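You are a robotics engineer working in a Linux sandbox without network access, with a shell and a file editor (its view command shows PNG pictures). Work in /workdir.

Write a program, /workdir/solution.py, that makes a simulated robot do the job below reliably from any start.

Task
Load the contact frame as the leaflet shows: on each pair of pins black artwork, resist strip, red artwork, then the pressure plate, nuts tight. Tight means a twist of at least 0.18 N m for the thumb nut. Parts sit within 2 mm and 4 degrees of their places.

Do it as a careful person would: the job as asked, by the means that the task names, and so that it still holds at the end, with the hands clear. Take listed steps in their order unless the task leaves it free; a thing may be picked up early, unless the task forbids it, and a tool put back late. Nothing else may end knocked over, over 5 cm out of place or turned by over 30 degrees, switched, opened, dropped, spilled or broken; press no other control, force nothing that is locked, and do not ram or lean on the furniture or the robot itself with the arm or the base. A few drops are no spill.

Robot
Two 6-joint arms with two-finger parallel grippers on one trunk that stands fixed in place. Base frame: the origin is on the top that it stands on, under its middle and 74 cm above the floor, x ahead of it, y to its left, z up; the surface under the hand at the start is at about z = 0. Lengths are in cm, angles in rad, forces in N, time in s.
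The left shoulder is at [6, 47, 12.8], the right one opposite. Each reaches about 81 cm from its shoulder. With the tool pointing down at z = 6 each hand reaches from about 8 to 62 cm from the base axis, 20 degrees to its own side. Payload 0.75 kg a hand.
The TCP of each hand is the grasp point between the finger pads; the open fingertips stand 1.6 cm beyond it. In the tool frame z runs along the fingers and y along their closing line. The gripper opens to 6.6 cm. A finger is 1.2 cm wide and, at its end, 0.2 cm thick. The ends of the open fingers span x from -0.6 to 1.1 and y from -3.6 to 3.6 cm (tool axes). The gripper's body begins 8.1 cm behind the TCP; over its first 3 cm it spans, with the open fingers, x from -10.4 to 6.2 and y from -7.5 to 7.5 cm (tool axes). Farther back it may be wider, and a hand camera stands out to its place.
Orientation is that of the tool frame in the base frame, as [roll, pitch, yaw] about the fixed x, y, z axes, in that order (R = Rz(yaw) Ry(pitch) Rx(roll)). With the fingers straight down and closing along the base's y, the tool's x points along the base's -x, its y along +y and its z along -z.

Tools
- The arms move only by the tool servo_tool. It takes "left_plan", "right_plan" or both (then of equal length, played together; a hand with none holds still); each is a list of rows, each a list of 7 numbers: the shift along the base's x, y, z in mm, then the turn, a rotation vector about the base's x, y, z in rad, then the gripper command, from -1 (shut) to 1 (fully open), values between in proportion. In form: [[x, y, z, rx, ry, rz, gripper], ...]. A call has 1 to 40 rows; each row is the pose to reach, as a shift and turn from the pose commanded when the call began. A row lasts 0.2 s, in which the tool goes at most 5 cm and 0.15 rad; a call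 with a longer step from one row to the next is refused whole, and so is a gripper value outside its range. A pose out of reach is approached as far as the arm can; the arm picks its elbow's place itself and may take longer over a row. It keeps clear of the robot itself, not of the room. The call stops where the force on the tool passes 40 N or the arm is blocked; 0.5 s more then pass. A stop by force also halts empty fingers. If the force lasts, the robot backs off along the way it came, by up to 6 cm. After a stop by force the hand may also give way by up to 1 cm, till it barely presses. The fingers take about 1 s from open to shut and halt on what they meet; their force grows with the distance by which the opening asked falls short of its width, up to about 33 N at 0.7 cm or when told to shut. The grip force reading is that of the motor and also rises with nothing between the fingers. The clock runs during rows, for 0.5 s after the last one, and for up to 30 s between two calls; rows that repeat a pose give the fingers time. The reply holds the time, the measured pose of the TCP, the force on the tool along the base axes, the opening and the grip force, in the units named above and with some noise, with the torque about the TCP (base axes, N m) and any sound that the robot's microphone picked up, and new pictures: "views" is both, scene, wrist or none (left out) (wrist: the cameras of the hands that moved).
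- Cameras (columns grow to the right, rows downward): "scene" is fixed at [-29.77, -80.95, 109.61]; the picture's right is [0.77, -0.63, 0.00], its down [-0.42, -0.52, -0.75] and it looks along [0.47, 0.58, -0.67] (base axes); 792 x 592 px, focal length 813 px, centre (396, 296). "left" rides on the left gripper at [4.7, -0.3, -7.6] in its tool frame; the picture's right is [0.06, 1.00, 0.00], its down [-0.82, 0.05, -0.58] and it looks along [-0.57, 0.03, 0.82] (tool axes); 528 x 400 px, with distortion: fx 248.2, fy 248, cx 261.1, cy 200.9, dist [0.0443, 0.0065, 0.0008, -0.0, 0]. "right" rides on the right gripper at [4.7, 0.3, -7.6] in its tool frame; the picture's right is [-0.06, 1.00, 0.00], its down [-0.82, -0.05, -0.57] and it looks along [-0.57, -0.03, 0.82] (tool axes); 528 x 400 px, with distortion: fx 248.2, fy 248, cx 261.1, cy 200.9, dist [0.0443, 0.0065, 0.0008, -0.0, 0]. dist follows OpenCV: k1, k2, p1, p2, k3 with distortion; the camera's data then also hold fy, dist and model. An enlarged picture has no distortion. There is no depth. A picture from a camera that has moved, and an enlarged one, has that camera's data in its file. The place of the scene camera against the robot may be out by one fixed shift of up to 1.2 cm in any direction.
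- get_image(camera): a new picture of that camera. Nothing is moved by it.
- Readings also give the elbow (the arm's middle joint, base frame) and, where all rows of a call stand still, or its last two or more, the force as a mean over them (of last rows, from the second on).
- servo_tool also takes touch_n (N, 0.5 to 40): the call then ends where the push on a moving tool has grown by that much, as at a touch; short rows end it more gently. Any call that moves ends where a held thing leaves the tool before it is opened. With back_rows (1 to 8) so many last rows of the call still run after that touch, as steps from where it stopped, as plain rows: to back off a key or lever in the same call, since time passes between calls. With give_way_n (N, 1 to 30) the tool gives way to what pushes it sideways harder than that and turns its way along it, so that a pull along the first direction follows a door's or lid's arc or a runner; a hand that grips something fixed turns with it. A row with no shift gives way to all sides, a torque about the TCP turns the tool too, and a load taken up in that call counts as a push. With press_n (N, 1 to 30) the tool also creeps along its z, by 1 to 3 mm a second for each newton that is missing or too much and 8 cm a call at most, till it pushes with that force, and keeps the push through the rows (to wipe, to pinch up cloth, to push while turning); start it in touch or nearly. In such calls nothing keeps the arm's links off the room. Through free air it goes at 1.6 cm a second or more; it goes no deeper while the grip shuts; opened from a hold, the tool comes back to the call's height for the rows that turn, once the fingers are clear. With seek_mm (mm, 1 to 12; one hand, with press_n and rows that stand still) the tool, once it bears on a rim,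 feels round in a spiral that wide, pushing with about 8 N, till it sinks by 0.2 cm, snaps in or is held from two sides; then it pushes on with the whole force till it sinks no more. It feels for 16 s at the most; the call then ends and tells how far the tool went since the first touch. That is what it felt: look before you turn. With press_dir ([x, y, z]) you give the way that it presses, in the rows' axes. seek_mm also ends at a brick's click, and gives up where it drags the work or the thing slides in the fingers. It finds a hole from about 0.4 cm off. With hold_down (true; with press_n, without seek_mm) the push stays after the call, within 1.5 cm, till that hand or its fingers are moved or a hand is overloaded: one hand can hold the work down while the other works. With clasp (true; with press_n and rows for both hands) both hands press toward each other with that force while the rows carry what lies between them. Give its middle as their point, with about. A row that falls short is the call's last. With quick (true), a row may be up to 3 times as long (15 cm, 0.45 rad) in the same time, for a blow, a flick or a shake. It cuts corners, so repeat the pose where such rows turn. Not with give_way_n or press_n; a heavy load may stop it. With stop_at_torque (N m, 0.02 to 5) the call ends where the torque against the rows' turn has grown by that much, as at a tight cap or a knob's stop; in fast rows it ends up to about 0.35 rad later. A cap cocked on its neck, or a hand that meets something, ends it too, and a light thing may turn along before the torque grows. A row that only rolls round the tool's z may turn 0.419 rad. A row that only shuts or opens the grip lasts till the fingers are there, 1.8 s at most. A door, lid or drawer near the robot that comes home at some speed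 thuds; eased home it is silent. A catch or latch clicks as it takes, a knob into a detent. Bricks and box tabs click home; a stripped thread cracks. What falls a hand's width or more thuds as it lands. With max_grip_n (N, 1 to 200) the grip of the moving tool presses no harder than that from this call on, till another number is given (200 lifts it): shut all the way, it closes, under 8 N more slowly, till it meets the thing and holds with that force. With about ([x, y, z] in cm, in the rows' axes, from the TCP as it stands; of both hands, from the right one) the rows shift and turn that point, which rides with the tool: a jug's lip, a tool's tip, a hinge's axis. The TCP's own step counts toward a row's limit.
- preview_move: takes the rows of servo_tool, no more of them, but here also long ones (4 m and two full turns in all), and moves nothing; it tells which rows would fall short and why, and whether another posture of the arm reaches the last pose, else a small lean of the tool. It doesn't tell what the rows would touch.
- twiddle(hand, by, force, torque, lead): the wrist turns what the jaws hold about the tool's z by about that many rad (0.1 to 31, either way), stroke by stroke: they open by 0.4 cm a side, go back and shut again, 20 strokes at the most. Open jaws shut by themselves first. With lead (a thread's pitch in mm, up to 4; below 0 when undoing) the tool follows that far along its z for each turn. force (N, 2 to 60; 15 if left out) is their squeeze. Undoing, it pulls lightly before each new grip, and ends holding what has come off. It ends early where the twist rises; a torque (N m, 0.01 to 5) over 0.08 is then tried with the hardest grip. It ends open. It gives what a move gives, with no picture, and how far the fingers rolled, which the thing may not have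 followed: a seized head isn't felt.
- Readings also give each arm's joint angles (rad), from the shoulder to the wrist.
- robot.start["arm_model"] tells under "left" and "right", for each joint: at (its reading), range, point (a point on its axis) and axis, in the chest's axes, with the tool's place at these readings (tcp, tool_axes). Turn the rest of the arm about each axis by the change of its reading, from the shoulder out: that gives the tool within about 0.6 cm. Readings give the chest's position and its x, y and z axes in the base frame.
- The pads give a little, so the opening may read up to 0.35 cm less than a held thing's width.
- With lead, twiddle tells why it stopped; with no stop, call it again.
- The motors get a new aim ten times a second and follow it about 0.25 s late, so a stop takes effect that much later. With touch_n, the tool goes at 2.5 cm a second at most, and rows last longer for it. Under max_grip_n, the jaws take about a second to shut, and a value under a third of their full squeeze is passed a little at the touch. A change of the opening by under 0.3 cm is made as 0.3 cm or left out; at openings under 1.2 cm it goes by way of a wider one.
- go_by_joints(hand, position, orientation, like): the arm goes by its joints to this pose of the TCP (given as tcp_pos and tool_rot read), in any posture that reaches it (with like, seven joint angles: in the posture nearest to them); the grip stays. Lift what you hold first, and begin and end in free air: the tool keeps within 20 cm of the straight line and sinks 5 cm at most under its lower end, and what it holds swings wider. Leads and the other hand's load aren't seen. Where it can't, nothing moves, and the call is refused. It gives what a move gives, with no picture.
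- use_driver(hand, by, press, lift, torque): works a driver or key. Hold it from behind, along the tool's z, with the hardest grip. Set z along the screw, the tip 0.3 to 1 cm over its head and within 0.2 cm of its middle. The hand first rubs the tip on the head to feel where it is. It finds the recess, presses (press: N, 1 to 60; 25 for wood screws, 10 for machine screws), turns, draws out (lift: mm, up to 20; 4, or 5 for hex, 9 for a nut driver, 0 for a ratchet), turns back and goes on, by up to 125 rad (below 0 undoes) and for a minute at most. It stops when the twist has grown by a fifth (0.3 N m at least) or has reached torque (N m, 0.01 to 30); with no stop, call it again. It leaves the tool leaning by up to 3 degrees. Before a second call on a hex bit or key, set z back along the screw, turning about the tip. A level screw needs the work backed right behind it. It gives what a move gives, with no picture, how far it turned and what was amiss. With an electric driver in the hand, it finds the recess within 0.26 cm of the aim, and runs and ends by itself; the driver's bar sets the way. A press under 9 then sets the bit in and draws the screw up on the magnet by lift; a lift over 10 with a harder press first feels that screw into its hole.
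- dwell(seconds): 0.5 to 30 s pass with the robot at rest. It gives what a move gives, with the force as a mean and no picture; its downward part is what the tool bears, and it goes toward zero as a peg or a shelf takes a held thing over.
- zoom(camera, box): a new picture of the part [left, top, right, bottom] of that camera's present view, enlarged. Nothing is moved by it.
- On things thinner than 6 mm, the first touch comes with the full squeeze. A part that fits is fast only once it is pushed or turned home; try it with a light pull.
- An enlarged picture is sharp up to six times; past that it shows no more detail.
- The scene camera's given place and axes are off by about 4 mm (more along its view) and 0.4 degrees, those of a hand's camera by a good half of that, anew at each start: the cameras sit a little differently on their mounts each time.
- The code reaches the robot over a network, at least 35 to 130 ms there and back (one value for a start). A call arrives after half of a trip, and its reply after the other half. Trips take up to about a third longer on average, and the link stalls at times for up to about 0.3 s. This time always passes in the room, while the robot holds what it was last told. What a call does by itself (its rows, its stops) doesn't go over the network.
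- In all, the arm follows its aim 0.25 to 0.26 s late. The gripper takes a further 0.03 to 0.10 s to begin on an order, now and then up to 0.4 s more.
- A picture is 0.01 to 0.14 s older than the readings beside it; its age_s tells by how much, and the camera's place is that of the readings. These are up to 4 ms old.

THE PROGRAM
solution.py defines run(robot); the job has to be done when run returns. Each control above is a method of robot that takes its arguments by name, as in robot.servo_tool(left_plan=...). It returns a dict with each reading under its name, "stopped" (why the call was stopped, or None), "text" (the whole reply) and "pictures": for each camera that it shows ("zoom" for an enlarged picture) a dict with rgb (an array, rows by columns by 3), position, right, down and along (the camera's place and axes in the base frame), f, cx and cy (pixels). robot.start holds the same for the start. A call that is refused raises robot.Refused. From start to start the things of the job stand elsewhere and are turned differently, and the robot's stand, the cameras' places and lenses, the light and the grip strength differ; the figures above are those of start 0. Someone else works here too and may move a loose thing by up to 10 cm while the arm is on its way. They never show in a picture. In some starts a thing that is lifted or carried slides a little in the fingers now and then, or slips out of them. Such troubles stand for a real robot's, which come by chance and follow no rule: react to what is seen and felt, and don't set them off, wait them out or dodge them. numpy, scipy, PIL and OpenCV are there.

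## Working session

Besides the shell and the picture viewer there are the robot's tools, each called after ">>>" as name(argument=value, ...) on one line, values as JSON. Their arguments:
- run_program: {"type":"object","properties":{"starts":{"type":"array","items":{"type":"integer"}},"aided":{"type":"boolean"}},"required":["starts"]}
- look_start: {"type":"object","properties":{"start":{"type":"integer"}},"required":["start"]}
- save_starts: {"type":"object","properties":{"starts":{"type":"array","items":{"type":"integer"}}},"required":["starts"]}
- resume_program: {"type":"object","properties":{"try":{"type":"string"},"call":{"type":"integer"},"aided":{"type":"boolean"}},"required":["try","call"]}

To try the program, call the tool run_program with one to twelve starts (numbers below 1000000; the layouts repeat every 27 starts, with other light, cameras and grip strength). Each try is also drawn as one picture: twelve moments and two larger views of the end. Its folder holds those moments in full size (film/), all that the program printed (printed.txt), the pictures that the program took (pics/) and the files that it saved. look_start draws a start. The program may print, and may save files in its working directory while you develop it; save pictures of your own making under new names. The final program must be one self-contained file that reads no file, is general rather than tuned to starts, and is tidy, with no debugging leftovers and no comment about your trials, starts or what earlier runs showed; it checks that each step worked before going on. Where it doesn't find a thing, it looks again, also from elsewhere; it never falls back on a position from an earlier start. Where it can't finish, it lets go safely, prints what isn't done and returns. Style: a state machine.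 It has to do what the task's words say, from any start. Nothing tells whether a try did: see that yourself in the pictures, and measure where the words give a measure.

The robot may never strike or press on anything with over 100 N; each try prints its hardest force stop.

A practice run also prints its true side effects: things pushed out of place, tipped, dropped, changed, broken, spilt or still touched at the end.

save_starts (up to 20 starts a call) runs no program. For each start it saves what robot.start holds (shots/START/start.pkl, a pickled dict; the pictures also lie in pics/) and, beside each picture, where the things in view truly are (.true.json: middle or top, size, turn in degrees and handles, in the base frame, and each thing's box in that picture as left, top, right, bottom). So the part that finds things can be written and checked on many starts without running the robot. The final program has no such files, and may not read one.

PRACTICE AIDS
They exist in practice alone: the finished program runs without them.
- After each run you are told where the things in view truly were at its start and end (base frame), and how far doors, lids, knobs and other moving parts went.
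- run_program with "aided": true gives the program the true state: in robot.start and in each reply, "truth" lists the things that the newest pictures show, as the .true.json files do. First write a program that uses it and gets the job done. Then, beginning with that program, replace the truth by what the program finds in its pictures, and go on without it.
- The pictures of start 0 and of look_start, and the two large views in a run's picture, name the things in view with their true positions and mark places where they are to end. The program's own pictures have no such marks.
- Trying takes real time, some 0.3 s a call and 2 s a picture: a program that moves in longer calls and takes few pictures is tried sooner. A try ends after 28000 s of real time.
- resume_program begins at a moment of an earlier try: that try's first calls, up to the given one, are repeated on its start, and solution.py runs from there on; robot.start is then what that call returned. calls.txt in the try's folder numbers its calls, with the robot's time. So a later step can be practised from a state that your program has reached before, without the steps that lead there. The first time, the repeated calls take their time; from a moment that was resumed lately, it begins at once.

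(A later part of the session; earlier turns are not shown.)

>>> run_program(starts=[136,137,138,139,140,141,142,143,144,145,146,147], aided=true)

```text
start 136: the program ran to its end; ended at 3275 s after 1637 calls; force stops 0; side effects: none; picture: runs/083_start136/film.png
truly, at the start (base frame, cm): register pin middle [23.0, 50.1, 2.1], turned 76.0 degrees; register pin middle [22.0, 46.2, 2.1], turned 76.0 degrees; register pin middle [21.1, 42.3, 2.1], turned 76.0 degrees; register pin middle [20.1, 38.4, 2.1], turned 76.0 degrees; bottom artwork middle [32.6, 41.4, 1.6], turned 0.0 degrees; resist strip middle [48.6, 41.5, 1.5], turned 0.0 degrees; top artwork middle [40.6, 41.4, 1.6], turned 0.0 degrees; bottom artwork middle [38.1, -4.8, 1.6], turned -8.0 degrees; resist strip middle [30.2, -3.6, 1.5], turned -8.0 degrees; top artwork middle [46.0, -6.0, 1.6], turned -8.0 degrees; pressure plate middle [46.1, 19.2, 1.7], turned -90.0 degrees; thumb nut middle [34.1, -15.4, 0.8], turned -124.0 degrees; thumb nut middle [16.7, -3.8, 0.8], turned 78.0 degrees; artwork rest middle [38.1, -4.8, 0.7], turned -98.0 degrees; contact frame base middle [31.0, 19.0, 2.7], turned -90.0 degrees; thick washer middle [30.5, -22.0, 1.8], turned 90.0 degrees
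truly, at the end (base frame, cm): register pin middle [25.4, 24.0, 2.9], turned 13.0 degrees; register pin middle [36.6, 14.0, 2.9], turned 34.0 degrees; register pin middle [25.4, 14.0, 2.9], turned 35.0 degrees; register pin middle [36.6, 24.0, 2.9], turned 75.0 degrees; bottom artwork middle [15.7, 26.6, 0.2], turned 119.0 degrees; resist strip middle [48.6, 41.5, 1.5], turned 0.0 degrees; top artwork middle [40.6, 41.4, 1.6], turned 0.0 degrees; bottom artwork middle [31.0, 14.0, 2.6], turned -90.0 degrees; resist strip middle [30.2, -3.6, 1.5], turned -8.0 degrees; top artwork middle [46.0, -6.0, 1.6], turned -8.0 degrees; pressure plate middle [46.1, 19.2, 1.7], turned -90.0 degrees; thumb nut middle [34.1, -15.4, 0.8], turned -124.0 degrees; thumb nut middle [16.7, -3.8, 0.8], turned 78.0 degrees; artwork rest middle [40.6, 41.4, 0.7], turned -90.0 degrees; register pin holder middle [21.3, 44.2, 0.7], turned -104.0 degrees; spacer sleeve middle [30.5, -33.0, 1.6], turned 90.0 degrees
PLACE: the left hand stopped: stopped in row 10 (left hand): the held thing left the tool; the commanded pose is now the measured one
FIND_PART: no black artwork is to be seen
FIND_PART: no black artwork is to be seen
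FIND_PART: no black artwork is to be seen
FIND_PART: no black artwork is to be seen
FIND_PART: no black artwork is to be seen
FIND_PART: no black artwork is to be seen
PICK: the black artwork is not seen at [ 32.2 -16.2   2.6]
FIND_PART: no black artwork is to be seen
PICK: the black artwork is not seen at [ 32.  -15.9   2.8]
FIND_PART: no black artwork is to be seen
Not done: a black artwork is not in its place; a resist strip is not in its place; a red artwork is not in its place; a pressure plate is not in its place; a thumb nut is not in its place.
cpu 896 [0.0, 0.0]

start 137: the program ran to its end; ended at 1483 s after 1190 calls; force stops 0; side effects: none; picture: runs/083_start137/film.png
truly, at the start (base frame, cm): register pin middle [18.3, 41.0, 2.1], turned 75.0 degrees; register pin middle [17.3, 37.2, 2.1], turned 75.0 degrees; register pin middle [16.2, 33.3, 2.1], turned 75.0 degrees; register pin middle [15.2, 29.5, 2.1], turned 75.0 degrees; bottom artwork middle [32.7, 39.4, 1.6], turned -1.0 degrees; resist strip middle [48.7, 39.2, 1.5], turned -1.0 degrees; top artwork middle [40.7, 39.3, 1.6], turned -1.0 degrees; bottom artwork middle [39.8, -6.3, 1.6], turned -19.0 degrees; resist strip middle [32.3, -3.7, 1.5], turned -19.0 degrees; top artwork middle [47.4, -8.9, 1.6], turned -19.0 degrees; pressure plate middle [46.3, 16.3, 1.7], turned -94.0 degrees; thumb nut middle [9.8, -4.4, 0.8], turned -136.0 degrees; thumb nut middle [15.8, 14.4, 0.8], turned -17.0 degrees; leaflet middle [59.9, -51.0, 13.3], turned -90.0 degrees; spacer sleeve middle [42.5, -33.0, 1.6], turned 90.0 degrees; spacer sleeve middle [36.5, -33.0, 1.6], turned 90.0 degrees
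truly, at the end (base frame, cm): register pin middle [25.4, 14.0, 2.9], turned 44.0 degrees; register pin middle [36.6, 14.0, 2.9], turned 79.0 degrees; register pin middle [25.4, 24.0, 2.9], turned 79.0 degrees; register pin middle [36.6, 24.0, 2.9], turned 101.0 degrees; bottom artwork middle [31.0, 24.0, 2.5], turned -90.0 degrees; resist strip middle [31.0, 24.0, 2.8], turned 90.0 degrees; top artwork middle [31.0, 13.9, 3.0], turned 90.0 degrees; resist strip middle [31.0, 14.0, 2.8], turned -90.0 degrees; top artwork middle [31.0, 24.0, 3.0], turned 90.0 degrees; pressure plate middle [31.0, 19.0, 4.9], turned 90.0 degrees; thumb nut middle [31.0, 29.0, 4.7], turned 166.0 degrees; thumb nut middle [31.0, 9.0, 4.8], turned 114.0 degrees; artwork rest middle [40.7, 39.3, 0.7], turned -91.0 degrees; spacer sleeve middle [30.5, -33.0, 1.6], turned 90.0 degrees; spacer sleeve middle [36.5, -33.0, 1.6], turned 90.0 degrees; spacer sleeve middle [42.5, -33.0, 1.6], turned 90.0 degrees
The contact frame is loaded and its nuts are tight.
cpu 67 [np.float64(0.29), np.float64(0.32)]

start 138: the program ran to its end; ended at 1163 s after 898 calls; force stops 0; side effects: none; picture: runs/083_start138/film.png
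truly, at the start (base frame, cm): register pin middle [18.6, 36.6, 2.1], turned 90.0 degrees; register pin middle [18.6, 32.6, 2.1], turned 90.0 degrees; register pin middle [18.5, 28.6, 2.1], turned 90.0 degrees; register pin middle [18.5, 24.6, 2.1], turned 90.0 degrees; bottom artwork middle [32.5, 43.4, 1.6], turned 2.0 degrees; resist strip middle [48.5, 44.1, 1.5], turned 2.0 degrees; top artwork middle [40.5, 43.8, 1.6], turned 2.0 degrees; bottom artwork middle [40.1, -6.0, 1.6], turned 5.0 degrees; resist strip middle [32.1, -6.7, 1.5], turned 5.0 degrees; top artwork middle [48.1, -5.3, 1.6], turned 5.0 degrees; pressure plate middle [46.4, 16.5, 1.7], turned -85.0 degrees; thumb nut middle [24.7, -15.3, 0.8], turned 8.0 degrees; thumb nut middle [14.9, 16.2, 0.8], turned -157.0 degrees; leaflet middle [59.9, -51.0, 13.3], turned -90.0 degrees; spacer sleeve middle [42.5, -33.0, 1.6], turned 90.0 degrees; spacer sleeve middle [36.5, -33.0, 1.6], turned 90.0 degrees
truly, at the end (base frame, cm): register pin middle [25.4, 13.9, 2.9], turned 79.0 degrees; register pin middle [36.6, 14.0, 2.9], turned 124.0 degrees; register pin middle [25.4, 24.0, 2.9], turned 131.0 degrees; register pin middle [36.6, 24.0, 2.9], turned 129.0 degrees; bottom artwork middle [31.0, 23.9, 2.5], turned 90.0 degrees; resist strip middle [31.1, 23.9, 2.8], turned 90.0 degrees; top artwork middle [31.0, 23.9, 3.0], turned 90.0 degrees; bottom artwork middle [30.9, 14.0, 2.6], turned 90.0 degrees; resist strip middle [31.0, 14.0, 2.8], turned -90.0 degrees; top artwork middle [30.9, 14.0, 3.0], turned -90.0 degrees; pressure plate middle [31.0, 19.0, 4.9], turned 90.0 degrees; thumb nut middle [31.0, 29.0, 4.8], turned -179.0 degrees; thumb nut middle [31.0, 9.0, 4.8], turned -173.0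 degrees; artwork rest middle [40.5, 43.8, 0.7], turned -88.0 degrees; spacer sleeve middle [30.5, -33.0, 1.6], turned 90.0 degrees; spacer sleeve middle [36.5, -33.0, 1.6], turned 90.0 degrees
The contact frame is loaded and its nuts are tight.
cpu 47 [np.float64(0.37), np.float64(0.44)]

start 139: the program ran to its end; ended at 1124 s after 917 calls; force stops 0; side effects: none; picture: runs/083_start139/film.png
truly, at the start (base frame, cm): register pin middle [20.2, 48.8, 2.1], turned 103.0 degrees; register pin middle [21.1, 44.9, 2.1], turned 103.0 degrees; register pin middle [21.9, 41.0, 2.1], turned 103.0 degrees; register pin middle [22.8, 37.1, 2.1], turned 103.0 degrees; bottom artwork middle [35.9, 40.6, 1.6], turned 10.0 degrees; resist strip middle [51.7, 43.4, 1.5], turned 10.0 degrees; top artwork middle [43.8, 42.0, 1.6], turned 10.0 degrees; bottom artwork middle [41.1, -4.9, 1.6], turned 2.0 degrees; resist strip middle [33.1, -5.2, 1.5], turned 2.0 degrees; top artwork middle [49.1, -4.5, 1.6], turned 2.0 degrees; pressure plate middle [47.5, 18.6, 1.7], turned -86.0 degrees; thumb nut middle [17.3, 12.4, 0.8], turned 166.0 degrees; thumb nut middle [26.2, -16.1, 0.8], turned 107.0 degrees; leaflet middle [59.9, -51.0, 13.3], turned -90.0 degrees; spacer sleeve middle [42.5, -33.0, 1.6], turned 90.0 degrees; spacer sleeve middle [36.5, -33.0, 1.6], turned 90.0 degrees
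truly, at the end (base frame, cm): register pin middle [25.4, 14.0, 2.9], turned 42.0 degrees; register pin middle [36.6, 14.0, 2.9], turned 56.0 degrees; register pin middle [25.3, 24.0, 2.9], turned 79.0 degrees; register pin middle [36.5, 24.0, 2.9], turned 101.0 degrees; bottom artwork middle [30.9, 24.0, 2.5], turned 90.0 degrees; resist strip middle [31.0, 24.0, 2.8], turned -90.0 degrees; top artwork middle [30.9, 24.0, 3.0], turned 90.0 degrees; bottom artwork middle [31.0, 13.9, 2.6], turned -90.0 degrees; resist strip middle [31.0, 13.9, 2.8], turned -90.0 degrees; top artwork middle [31.1, 14.0, 3.0], turned -90.0 degrees; pressure plate middle [30.9, 19.1, 4.9], turned 90.0 degrees; thumb nut middle [31.0, 9.0, 4.8], turned -157.0 degrees; thumb nut middle [31.0, 29.0, 4.8], turned -104.0 degrees; artwork rest middle [43.8, 42.0, 0.7], turned -80.0 degrees; register pin holder middle [21.4, 42.8, 0.7], turned -77.0 degrees; spacer sleeve middle [30.5, -33.0, 1.6], turned 90.0 degrees
PLACE: the left hand stopped: stopped in row 3 (left hand): the held thing left the tool; the commanded pose is now the measured one
The contact frame is loaded and its nuts are tight.
cpu 50 [np.float64(0.28), np.float64(0.28)]

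start 140: the program ran to its end; ended at 1093 s after 868 calls; force stops 0; side effects: none; picture: runs/083_start140/film.png
truly, at the start (base frame, cm): register pin middle [14.8, 35.0, 2.1], turned 60.0 degrees; register pin middle [12.8, 31.5, 2.1], turned 60.0 degrees; register pin middle [10.7, 28.1, 2.1], turned 60.0 degrees; register pin middle [8.7, 24.6, 2.1], turned 60.0 degrees; bottom artwork middle [40.6, 40.1, 1.6], turned -3.0 degrees; resist strip middle [56.6, 39.4, 1.5], turned -3.0 degrees; top artwork middle [48.6, 39.8, 1.6], turned -3.0 degrees; bottom artwork middle [35.4, -4.0, 1.6], turned -13.0 degrees; resist strip middle [27.6, -2.3, 1.5], turned -13.0 degrees; top artwork middle [43.2, -5.8, 1.6], turned -13.0 degrees; pressure plate middle [46.1, 17.1, 1.7], turned -85.0 degrees; thumb nut middle [19.1, -8.7, 0.8], turned -65.0 degrees; thumb nut middle [18.5, 17.3, 0.8], turned -60.0 degrees; artwork rest middle [35.4, -4.0, 0.7], turned -103.0 degrees; contact frame base middle [31.0, 19.0, 2.7], turned -90.0 degrees; thick washer middle [30.5, -22.0, 1.8], turned 90.0 degrees
truly, at the end (base frame, cm): register pin middle [25.4, 14.0, 2.9], turned 56.0 degrees; register pin middle [36.6, 14.0, 2.9], turned 56.0 degrees; register pin middle [25.4, 24.0, 2.9], turned 47.0 degrees; register pin middle [36.6, 24.0, 2.9], turned 34.0 degrees; bottom artwork middle [31.0, 24.1, 2.5], turned 90.0 degrees; resist strip middle [31.1, 24.1, 2.8], turned -90.0 degrees; top artwork middle [31.1, 24.0, 3.0], turned 90.0 degrees; resist strip middle [31.0, 14.0, 2.8], turned -90.0 degrees; top artwork middle [31.0, 14.0, 3.0], turned -91.0 degrees; pressure plate middle [31.0, 19.0, 4.9], turned 90.0 degrees; thumb nut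 middle [31.0, 29.0, 4.8], turned 146.0 degrees; thumb nut middle [31.0, 9.0, 4.8], turned -46.0 degrees; spacer sleeve middle [30.5, -33.0, 1.6], turned 90.0 degrees; spacer sleeve middle [36.5, -33.0, 1.6], turned 90.0 degrees; spacer sleeve middle [42.5, -33.0, 1.6], turned 90.0 degrees; artwork rest middle [48.6, 39.8, 0.7], turned -93.0 degrees
The contact frame is loaded and its nuts are tight.
cpu 46 [np.float64(0.37), np.float64(0.31)]

start 141: the program ran to its end; ended at 1292 s after 1050 calls; force stops 0; side effects: none; picture: runs/083_start141/film.png
truly, at the start (base frame, cm): register pin middle [17.0, 37.3, 2.1], turned 99.0 degrees; register pin middle [17.6, 33.4, 2.1], turned 99.0 degrees; register pin middle [18.2, 29.4, 2.1], turned 99.0 degrees; register pin middle [18.8, 25.4, 2.1], turned 99.0 degrees; bottom artwork middle [33.4, 41.2, 1.6], turned 8.0 degrees; resist strip middle [49.2, 43.3, 1.5], turned 8.0 degrees; top artwork middle [41.3, 42.3, 1.6], turned 8.0 degrees; bottom artwork middle [42.9, -4.7, 1.6], turned -9.0 degrees; resist strip middle [35.0, -3.4, 1.5], turned -9.0 degrees; top artwork middle [50.8, -6.0, 1.6], turned -9.0 degrees; pressure plate middle [47.3, 19.4, 1.7], turned -83.0 degrees; thumb nut middle [19.7, -2.2, 0.8], turned 83.0 degrees; thumb nut middle [36.5, -15.8, 0.8], turned 133.0 degrees; leaflet middle [59.9, -51.0, 13.3], turned -90.0 degrees; spacer sleeve middle [42.5, -33.0, 1.6], turned 90.0 degrees; spacer sleeve middle [36.5, -33.0, 1.6], turned 90.0 degrees
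truly, at the end (base frame, cm): register pin middle [25.4, 14.0, 2.9], turned 79.0 degrees; register pin middle [36.6, 14.0, 2.9], turned 169.0 degrees; register pin middle [25.4, 24.0, 2.9], turned 135.0 degrees; register pin middle [36.6, 24.0, 2.9], turned 147.0 degrees; bottom artwork middle [31.0, 24.0, 2.5], turned -90.0 degrees; resist strip middle [31.0, 24.0, 2.8], turned 90.0 degrees; top artwork middle [30.9, 24.0, 3.0], turned -90.0 degrees; bottom artwork middle [30.9, 14.0, 2.6], turned -90.0 degrees; resist strip middle [31.0, 14.0, 2.8], turned -90.0 degrees; top artwork middle [31.0, 14.0, 3.0], turned -90.0 degrees; pressure plate middle [31.0, 19.0, 4.9], turned 90.0 degrees; thumb nut middle [31.0, 9.0, 4.8], turned 86.0 degrees; thumb nut middle [31.0, 29.0, 4.8], turned 85.0 degrees; artwork rest middle [41.3, 42.3, 0.7], turned -82.0 degrees; spacer sleeve middle [30.5, -33.0, 1.6], turned 90.0 degrees; spacer sleeve middle [36.5, -33.0, 1.6], turned 90.0 degrees
PICK: the left hand stopped: stopped in row 1 (left hand): the held thing left the tool; the commanded pose is now the measured one
PICK: the left hand stopped: stopped in row 1 (left hand): the held thing left the tool; the commanded pose is now the measured one
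The contact frame is loaded and its nuts are tight.
cpu 66 [np.float64(0.39), np.float64(0.35)]

start 142: the program ran to its end; ended at 1122 s after 951 calls; force stops 0; side effects: none; picture: runs/083_start142/film.png
truly, at the start (base frame, cm): register pin middle [23.6, 50.7, 2.1], turned 87.0 degrees; register pin middle [23.4, 46.7, 2.1], turned 87.0 degrees; register pin middle [23.2, 42.7, 2.1], turned 87.0 degrees; register pin middle [23.0, 38.7, 2.1], turned 87.0 degrees; bottom artwork middle [32.6, 40.2, 1.6], turned 8.0 degrees; resist strip middle [48.4, 42.5, 1.5], turned 8.0 degrees; top artwork middle [40.5, 41.4, 1.6], turned 8.0 degrees; bottom artwork middle [35.6, -8.5, 1.6], turned 4.0 degrees; resist strip middle [27.6, -9.0, 1.5], turned 4.0 degrees; top artwork middle [43.6, -8.0, 1.6], turned 4.0 degrees; pressure plate middle [11.9, 24.1, 1.7], turned 81.0 degrees; thumb nut middle [46.3, 22.3, 0.8], turned -134.0 degrees; thumb nut middle [20.1, 0.4, 0.8], turned -176.0 degrees; leaflet middle [59.9, -51.0, 13.3], turned -90.0 degrees; spacer sleeve middle [42.5, -33.0, 1.6], turned 90.0 degrees; spacer sleeve middle [36.5, -33.0, 1.6], turned 90.0 degrees
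truly, at the end (base frame, cm): register pin middle [25.4, 24.0, 2.9], turned 11.0 degrees; register pin middle [25.4, 14.0, 2.9], turned 34.0 degrees; register pin middle [36.6, 14.0, 2.9], turned 56.0 degrees; register pin middle [36.6, 24.0, 2.9], turned 79.0 degrees; bottom artwork middle [31.0, 24.1, 2.5], turned -90.0 degrees; resist strip middle [31.0, 24.0, 2.8], turned 90.0 degrees; top artwork middle [30.9, 24.1, 3.0], turned -90.0 degrees; bottom artwork middle [31.0, 14.0, 2.6], turned -90.0 degrees; resist strip middle [31.1, 14.0, 2.8], turned -90.0 degrees; top artwork middle [31.0, 14.0, 3.0], turned -90.0 degrees; pressure plate middle [31.0, 18.9, 4.9], turned 90.0 degrees; thumb nut middle [31.0, 29.0, 4.8], turned 162.0 degrees; thumb nut middle [31.0, 9.0, 4.8], turned -172.0 degrees; register pin holder middle [23.5, 44.8, 0.7], turned -93.0 degrees; artwork rest middle [40.5, 41.4, 0.7], turned -82.0 degrees; spacer sleeve middle [30.5, -33.0, 1.6], turned 90.0 degrees
The contact frame is loaded and its nuts are tight.
cpu 47 [np.float64(0.33), np.float64(0.33)]

start 143: the program ran to its end; ended at 1125 s after 932 calls; force stops 0; side effects: none; picture: runs/083_start143/film.png
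truly, at the start (base frame, cm): register pin middle [18.6, 39.1, 2.1], turned 58.0 degrees; register pin middle [16.5, 35.7, 2.1], turned 58.0 degrees; register pin middle [14.4, 32.3, 2.1], turned 58.0 degrees; register pin middle [12.3, 28.9, 2.1], turned 58.0 degrees; bottom artwork middle [41.8, 41.5, 1.6], turned -1.0 degrees; resist strip middle [57.8, 41.3, 1.5], turned -1.0 degrees; top artwork middle [49.8, 41.4, 1.6], turned -1.0 degrees; bottom artwork middle [40.5, -4.5, 1.6], turned 0.0 degrees; resist strip middle [32.5, -4.5, 1.5], turned 0.0 degrees; top artwork middle [48.5, -4.5, 1.6], turned 0.0 degrees; pressure plate middle [48.1, 20.4, 1.7], turned -89.0 degrees; thumb nut middle [14.7, 11.4, 0.8], turned -53.0 degrees; thumb nut middle [40.5, -14.8, 0.8], turned -136.0 degrees; leaflet middle [59.9, -51.0, 13.3], turned -90.0 degrees; spacer sleeve middle [42.5, -33.0, 1.6], turned 90.0 degrees; spacer sleeve middle [36.5, -33.0, 1.6], turned 90.0 degrees
truly, at the end (base frame, cm): register pin middle [25.3, 14.0, 2.9], turned 34.0 degrees; register pin middle [36.5, 14.0, 2.9], turned 79.0 degrees; register pin middle [25.3, 24.0, 2.9], turned 56.0 degrees; register pin middle [36.6, 24.0, 2.9], turned 56.0 degrees; bottom artwork middle [30.9, 23.9, 2.5], turned 90.0 degrees; resist strip middle [31.0, 23.9, 2.8], turned -90.0 degrees; top artwork middle [30.9, 23.9, 3.0], turned 90.0 degrees; resist strip middle [31.0, 14.0, 2.8], turned -90.0 degrees; top artwork middle [30.9, 14.0, 3.0], turned -90.0 degrees; pressure plate middle [30.9, 19.0, 4.9], turned 90.0 degrees; thumb nut middle [30.9, 9.0, 4.8], turned -72.0 degrees; thumb nut middle [30.9, 29.0, 4.8], turned -162.0 degrees; spacer sleeve middle [30.5, -33.0, 1.6], turned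 90.0 degrees; spacer sleeve middle [36.5, -33.0, 1.6], turned 90.0 degrees; spacer sleeve middle [24.5, -33.0, 1.6], turned 90.0 degrees; artwork rest middle [49.8, 41.4, 0.7], turned -91.0 degrees
PLACE: the left hand is held off [36.7 13.2  5.7]
SCREW: the left hand is held off [30.7  8.8  6.2]
The contact frame is loaded and its nuts are tight.
cpu 46 [np.float64(0.33), np.float64(0.38)]

start 144: the program ran to its end; ended at 1183 s after 891 calls; force stops 0; side effects: none; picture: runs/083_start144/film.png
truly, at the start (base frame, cm): register pin middle [25.0, 50.9, 2.1], turned 77.0 degrees; register pin middle [24.1, 47.0, 2.1], turned 77.0 degrees; register pin middle [23.2, 43.1, 2.1], turned 77.0 degrees; register pin middle [22.3, 39.2, 2.1], turned 77.0 degrees; bottom artwork middle [34.3, 44.6, 1.6], turned 5.0 degrees; resist strip middle [50.3, 45.9, 1.5], turned 5.0 degrees; top artwork middle [42.3, 45.2, 1.6], turned 5.0 degrees; bottom artwork middle [45.5, -7.5, 1.6], turned -10.0 degrees; resist strip middle [37.7, -6.1, 1.5], turned -10.0 degrees; top artwork middle [53.4, -8.9, 1.6], turned -10.0 degrees; pressure plate middle [47.8, 19.6, 1.7], turned -90.0 degrees; thumb nut middle [13.8, 15.2, 0.8], turned 44.0 degrees; thumb nut middle [24.5, -0.1, 0.8], turned -151.0 degrees; leaflet middle [59.9, -51.0, 13.3], turned -90.0 degrees; spacer sleeve middle [42.5, -33.0, 1.6], turned 90.0 degrees; spacer sleeve middle [36.5, -33.0, 1.6], turned 90.0 degrees
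truly, at the end (base frame, cm): register pin middle [36.6, 24.0, 2.9], turned 30.0 degrees; register pin middle [36.6, 14.0, 2.9], turned 34.0 degrees; register pin middle [25.4, 14.0, 2.9], turned 34.0 degrees; register pin middle [25.4, 24.0, 2.9], turned 56.0 degrees; bottom artwork middle [31.0, 23.9, 2.5], turned 90.0 degrees; resist strip middle [31.0, 23.9, 2.8], turned -90.0 degrees; top artwork middle [31.0, 24.0, 3.0], turned 90.0 degrees; bottom artwork middle [31.1, 14.1, 2.6], turned -90.0 degrees; resist strip middle [31.0, 14.1, 2.8], turned -90.0 degrees; top artwork middle [31.0, 14.0, 3.0], turned -90.0 degrees; pressure plate middle [30.9, 19.0, 4.9], turned 90.0 degrees; thumb nut middle [31.0, 29.0, 4.8], turned -27.0 degrees; thumb nut middle [31.0, 9.0, 4.8], turned -137.0 degrees; artwork rest middle [42.3, 45.2, 0.7], turned -85.0 degrees; register pin holder middle [23.6, 45.1, 0.7], turned -103.0 degrees; spacer sleeve middle [30.5, -33.0, 1.6], turned 90.0 degrees
The contact frame is loaded and its nuts are tight.
cpu 52 [np.float64(0.37), np.float64(0.45)]

start 145: the program ran to its end; ended at 1085 s after 888 calls; force stops 0; side effects: none; picture: runs/083_start145/film.png
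truly, at the start (base frame, cm): register pin middle [17.9, 40.8, 2.1], turned 76.0 degrees; register pin middle [16.9, 37.0, 2.1], turned 76.0 degrees; register pin middle [16.0, 33.1, 2.1], turned 76.0 degrees; register pin middle [15.0, 29.2, 2.1], turned 76.0 degrees; bottom artwork middle [32.2, 42.5, 1.6], turned 6.0 degrees; resist strip middle [48.1, 44.1, 1.5], turned 6.0 degrees; top artwork middle [40.2, 43.3, 1.6], turned 6.0 degrees; bottom artwork middle [38.3, -4.4, 1.6], turned -10.0 degrees; resist strip middle [30.4, -2.9, 1.5], turned -10.0 degrees; top artwork middle [46.2, -5.8, 1.6], turned -10.0 degrees; pressure plate middle [46.5, 19.7, 1.7], turned -96.0 degrees; thumb nut middle [10.0, 16.2, 0.8], turned -85.0 degrees; thumb nut middle [19.5, -12.2, 0.8], turned -151.0 degrees; leaflet middle [59.9, -51.0, 13.3], turned -90.0 degrees; spacer sleeve middle [42.5, -33.0, 1.6], turned 90.0 degrees; spacer sleeve middle [36.5, -33.0, 1.6], turned 90.0 degrees
truly, at the end (base frame, cm): register pin middle [25.4, 14.0, 2.9], turned 42.0 degrees; register pin middle [36.6, 14.0, 2.9], turned 79.0 degrees; register pin middle [25.4, 24.0, 2.9], turned 89.0 degrees; register pin middle [36.6, 24.0, 2.9], turned 101.0 degrees; bottom artwork middle [31.0, 24.0, 2.5], turned -90.0 degrees; resist strip middle [31.0, 23.9, 2.8], turned 90.0 degrees; top artwork middle [31.0, 24.0, 3.0], turned 90.0 degrees; resist strip middle [31.0, 13.9, 2.8], turned -90.0 degrees; top artwork middle [31.0, 13.9, 3.0], turned -90.0 degrees; pressure plate middle [31.0, 19.0, 4.9], turned 90.0 degrees; thumb nut middle [31.0, 9.0, 4.8], turned -168.0 degrees; thumb nut middle [31.0, 29.0, 4.8], turned 60.0 degrees; artwork rest middle [40.2, 43.3, 0.7], turned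 -84.0 degrees; spacer sleeve middle [30.5, -33.0, 1.6], turned 90.0 degrees; spacer sleeve middle [36.5, -33.0, 1.6], turned 90.0 degrees; bellows cup middle [30.5, -27.5, 2.0], turned -90.0 degrees
The contact frame is loaded and its nuts are tight.
cpu 50 [np.float64(0.35), np.float64(0.43)]

start 146: the program ran to its end; ended at 1118 s after 903 calls; force stops 0; side effects: none; picture: runs/083_start146/film.png
truly, at the start (base frame, cm): register pin middle [23.2, 46.8, 2.1], turned 70.0 degrees; register pin middle [21.8, 43.1, 2.1], turned 70.0 degrees; register pin middle [20.5, 39.3, 2.1], turned 70.0 degrees; register pin middle [19.1, 35.5, 2.1], turned 70.0 degrees; bottom artwork middle [31.9, 42.0, 1.6], turned -5.0 degrees; resist strip middle [47.9, 40.6, 1.5], turned -5.0 degrees; top artwork middle [39.9, 41.3, 1.6], turned -5.0 degrees; bottom artwork middle [35.1, -3.2, 1.6], turned -9.0 degrees; resist strip middle [27.2, -1.9, 1.5], turned -9.0 degrees; top artwork middle [42.9, -4.5, 1.6], turned -9.0 degrees; pressure plate middle [46.7, 18.3, 1.7], turned -93.0 degrees; thumb nut middle [25.9, -13.4, 0.8], turned 24.0 degrees; thumb nut middle [15.8, 9.2, 0.8], turned 46.0 degrees; leaflet middle [59.9, -51.0, 13.3], turned -90.0 degrees; spacer sleeve middle [42.5, -33.0, 1.6], turned 90.0 degrees; spacer sleeve middle [36.5, -33.0, 1.6], turned 90.0 degrees
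truly, at the end (base frame, cm): register pin middle [36.6, 14.0, 2.9], turned 34.0 degrees; register pin middle [25.4, 14.0, 2.9], turned 34.0 degrees; register pin middle [25.4, 24.0, 2.9], turned 56.0 degrees; register pin middle [36.6, 24.0, 2.9], turned 93.0 degrees; bottom artwork middle [31.0, 24.0, 2.5], turned -90.0 degrees; resist strip middle [31.0, 24.0, 2.8], turned 90.0 degrees; top artwork middle [31.0, 23.9, 3.0], turned -90.0 degrees; resist strip middle [31.0, 13.9, 2.8], turned -90.0 degrees; top artwork middle [31.0, 13.9, 3.0], turned -90.0 degrees; pressure plate middle [31.0, 19.0, 4.9], turned 90.0 degrees; thumb nut middle [31.0, 29.0, 4.8], turned -158.0 degrees; thumb nut middle [31.0, 9.0, 4.8], turned 67.0 degrees; artwork rest middle [39.9, 41.3, 0.7], turned -95.0 degrees; spacer sleeve middle [30.5, -33.0, 1.6], turned 90.0 degrees; register pin holder middle [21.2, 41.2, 0.7], turned -111.0 degrees; spacer sleeve middle [36.5, -33.0, 1.6], turned 90.0 degrees
The contact frame is loaded and its nuts are tight.
cpu 48 [np.float64(0.27), np.float64(0.28)]

start 147: the program ran to its end; ended at 1114 s after 886 calls; force stops 0; side effects: none; picture: runs/083_start147/film.png
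truly, at the start (base frame, cm): register pin middle [20.6, 48.9, 2.1], turned 80.0 degrees; register pin middle [19.9, 44.9, 2.1], turned 80.0 degrees; register pin middle [19.2, 41.0, 2.1], turned 80.0 degrees; register pin middle [18.5, 37.0, 2.1], turned 80.0 degrees; bottom artwork middle [32.3, 42.4, 1.6], turned 3.0 degrees; resist strip middle [48.3, 43.1, 1.5], turned 3.0 degrees; top artwork middle [40.3, 42.8, 1.6], turned 3.0 degrees; bottom artwork middle [40.3, -2.3, 1.6], turned 3.0 degrees; resist strip middle [32.3, -2.8, 1.5], turned 3.0 degrees; top artwork middle [48.3, -1.8, 1.6], turned 3.0 degrees; pressure plate middle [48.3, 21.4, 1.7], turned -89.0 degrees; thumb nut middle [18.5, -15.0, 0.8], turned -88.0 degrees; thumb nut middle [26.1, -14.1, 0.8], turned -47.0 degrees; leaflet middle [59.9, -51.0, 13.3], turned -90.0 degrees; spacer sleeve middle [42.5, -33.0, 1.6], turned 90.0 degrees; spacer sleeve middle [36.5, -33.0, 1.6], turned 90.0 degrees
truly, at the end (base frame, cm): register pin middle [36.6, 14.0, 2.9], turned 34.0 degrees; register pin middle [25.4, 14.0, 2.9], turned 34.0 degrees; register pin middle [25.4, 24.0, 2.9], turned 56.0 degrees; register pin middle [36.6, 24.0, 2.9], turned 91.0 degrees; bottom artwork middle [31.0, 23.9, 2.5], turned -90.0 degrees; resist strip middle [31.0, 23.9, 2.8], turned 90.0 degrees; top artwork middle [30.9, 23.9, 3.0], turned -90.0 degrees; bottom artwork middle [31.0, 14.1, 2.5], turned -90.0 degrees; resist strip middle [31.1, 14.1, 2.8], turned -90.0 degrees; top artwork middle [31.0, 14.1, 3.0], turned -90.0 degrees; pressure plate middle [30.9, 19.0, 4.9], turned 90.0 degrees; thumb nut middle [31.0, 29.0, 4.8], turned 123.0 degrees; thumb nut middle [31.0, 9.0, 4.8], turned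 -175.0 degrees; artwork rest middle [40.3, 42.8, 0.7], turned -87.0 degrees; spacer sleeve middle [30.5, -33.0, 1.6], turned 90.0 degrees; spacer sleeve middle [36.5, -33.0, 1.6], turned 90.0 degrees
PICK: the register pin is not seen at [18.4 38.1  0.4]
The contact frame is loaded and its nuts are tight.
cpu 60 [np.float64(0.29), np.float64(0.27)]
```

```bash
cd /workdir && grep -v preview runs/083_start136/log.txt | awk '/PLACE/{c++} c>=5' | head -80 | cut -c1-220
```

```text
[256] PLACE t=295 left ('black artwork', (0, -5.0, 2.4)) 
[257]    first_allowed left n2 k0 cost1.2 tips[29.  13.1  2.5] head1 lean30
[261]    fit d046 Strip s0.89 v0.89 d10 [-0.01 -0.01 -0.  ] [ 0.47 -0.26 -0.05]
[261]    fit d047 Frame s0.90 v0.20 d21 [-0.01  0.01 -0.01] [ 0.   -0.01  0.03]
[264]    fit d048 Strip s0.94 v0.89 d10 [ 0.01  0.01 -0.01] [-0.26  0.24  0.06]
[264]    fit d049 Frame s0.95 v0.15 d16 [0.02 0.   0.01] [-0.    0.02 -0.02]
[266]    settle miss 0.05 0.08
[267]    dip 0.83 mark[[-5.66, -4.91, 4.17], [5.54, -4.96, 4.01]]
[269]    fit d050 Strip s0.97 v0.89 d10 [ 0.   -0.    0.01] [ 0.03 -0.03 -0.  ]
[272]    set_fingers (6.2, None) -> 6.24 tips[28.98 13.16  2.59]
[273] CHECK t=312 left ('black artwork', (0, -5.0, 2.4)) 
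[275]    fit d051 Strip s0.90 v1.00 d14 [-0.08  0.03 -0.17] [-0.7  -0.46 -0.06]
[275] FIND_PART t=313 left ('black artwork', (0, 5.0, 2.4)) 
[275] PICK t=313 left ('black artwork', (0, 5.0, 2.4)) black artwork(32.6,40.5,1.40|-90)
[276]    first_allowed left n25 k0 cost0.3 tips[32.6 38.5  1. ] head90 lean20
[280]    fit d052 Strip s0.89 v1.00 d18 [ 0.03  0.05 -0.18] [1.24 1.21 0.08]
[283]    fit d053 Strip s0.93 v1.00 d12 [-0.05 -0.   -0.08] [0.86 1.12 0.01]
[284]    settle miss 0.08 0.03
[286]    settle miss 0.11 0.06
[287]    set_fingers (0, 15.0) -> 4.94 tips[32.82 38.38  1.01]
[292]    fit d054 Strip s0.90 v0.90 d10 [-0.12 -0.04 -0.09] [0.62 1.29 0.94]
[292] PLACE t=330 left ('black artwork', (0, 5.0, 2.4)) 
[293]    first_allowed left n2 k0 cost1.0 tips[28.9 23.1  2.8] head-1 lean21
[295] REPLY stopped in row 10 (left hand): the held thing left the tool; the commanded pose is now the measured one []
[295] RECOVER t=334 left ('black artwork', (0, 5.0, 2.4)) 
[295] TROUBLE the left hand stopped: stopped in row 10 (left hand): the held thing left the tool; the commanded pose is now the measured one
[297]    set_fingers (1.5, None) -> 1.49 tips[29.85 27.81  9.83]
[297] FIND_PART t=337 left ('black artwork', (0, 5.0, 2.4)) 
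[298]    first_allowed left n37 k0 cost0.1 tips[31.8 28.6 22. ] head0 lean15
[302]    first_allowed left n22 k0 cost0.2 tips[31.5 28.7 22. ] head-90 lean15
[305]    things black artwork(31.0,12.6,1.40|-0)
[306]    first_allowed left n10 k0 cost0.4 tips[31.9 28.9 22. ] head90 lean15
[310]    first_allowed left n36 k0 cost0.2 tips[30.8 18.1 22. ] head-120 lean15
[314]    things black artwork(31.0,12.9,1.40|-0)
[315]    first_allowed left n42 k0 cost0.0 tips[31.1 41.9 22. ] head0 lean15
[319]    first_allowed left n18 k0 cost0.5 tips[48.  18.3 22. ] head-180 lean15
[322]    things black artwork(30.3,12.9,1.40|-0)
[323]    things black artwork(31.3,13.8,1.40|1) black artwork(26.9,31.7,1.40|28)
[323] PICK t=392 left ('black artwork', (0, 5.0, 2.4)) black artwork(26.9,31.7,1.40|28)
[324]    first_allowed left n9 k0 cost4.2 tips[25.1 30.8  0.7] head25 lean20
[324] SLIDE_OUT t=392 left ('black artwork', (0, 5.0, 2.4)) black artwork(26.9,31.7,1.40|28)
[325]    first_allowed left n63 k0 cost0.3 tips[23.8 30.1  2.9] head-30 lean0
[326]    set_fingers (0, 15.0) -> 3.15 tips[48.11 18.06 22.13]
[334] FIND_PART t=411 left ('black artwork', (0, 5.0, 2.4)) 
[335]    first_allowed left n32 k0 cost0.0 tips[19.7 27.8 22. ] head-60 lean15
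[339]    things black artwork(20.8,30.6,0.06|39) black artwork(31.4,12.7,1.40|-0)
[339] PICK t=416 left ('black artwork', (0, 5.0, 2.4)) black artwork(20.8,30.6,0.06|39)
[343]    first_allowed left n4 k3 cost5.8 tips[24.8 33.8  0. ] head29 lean28
[343] SLIDE_OUT t=416 left ('black artwork', (0, 5.0, 2.4)) black artwork(20.8,30.6,0.06|39)
[344]    first_allowed left n60 k0 cost0.2 tips[18.  28.5  2.3] head-60 lean0
[345]    set_fingers (0, 15.0) -> 3.49 tips[19.71 27.76 22.2 ]
[353] FIND_PART t=431 left ('black artwork', (0, 5.0, 2.4)) 
[354]    first_allowed left n23 k0 cost0.0 tips[14.4 25.4 22. ] head-60 lean15
[358]    things black artwork(31.6,12.7,1.40|-0)
[359]    first_allowed left n13 k0 cost0.3 tips[14.7 25.5 22. ] head30 lean15
[363]    first_allowed left n6 k0 cost1.7 tips[20.9 29.5 20.6] head-150 lean-5
[367]    first_allowed left n20 k0 cost0.1 tips[13.9 18.  22. ] head-60 lean15
[371]    first_allowed left n27 k0 cost0.4 tips[14.2 42.2 22. ] head90 lean15
[375]    first_allowed left n36 k0 cost0.2 tips[30.8 18.1 22. ] head-120 lean15
[379]    things black artwork(31.0,12.9,1.40|0)
[380]    things black artwork(31.3,13.8,1.40|-0)
[381]    first_allowed left n42 k0 cost0.0 tips[31.1 41.9 22. ] head0 lean15
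[385]    first_allowed left n4 k0 cost1.4 tips[17.  -1.  21.2] head60 lean30
[388]    things black artwork(31.4,13.6,1.40|1)
[389]    first_allowed left n18 k0 cost0.5 tips[48.  18.3 22. ] head-180 lean15
[392]    things black artwork(30.3,12.9,1.40|-0)
[393]    first_allowed left n7 k0 cost1.5 tips[31.2 -0.2 21.2] head90 lean30
[397]    things black artwork(30.9,13.5,1.40|-0)
[398]    first_allowed left n30 k0 cost0.3 tips[47.8 42.  22. ] head-90 lean15
[402]    first_allowed left n3 k0 cost2.7 tips[40.8  6.2 16.9] head-60 lean-25
[405]    things black artwork(62.1,6.9,-1.02|-88)
[406]    things black artwork(31.3,13.8,1.40|0)
[407]    first_allowed left n20 k0 cost0.1 tips[13.9 18.  22. ] head-60 lean15
[411]    first_allowed left n12 k0 cost0.3 tips[14.1 18.  22. ] head30 lean15
[415]    first_allowed left n6 k0 cost1.7 tips[20.4 22.  20.7] head-150 lean-5
[419]    first_allowed left n27 k0 cost0.4 tips[14.2 42.2 22. ] head90 lean15
[424]    first_allowed left n17 k0 cost0.9 tips[13.8 42.  22. ] head-90 lean15
[427]    things black artwork(31.6,12.0,1.40|0)
[428]    first_allowed left n3 k0 cost1.0 tips[14.1 41.9 22. ] head0 lean15
[432]    things black artwork(31.3,13.8,1.40|1)
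```

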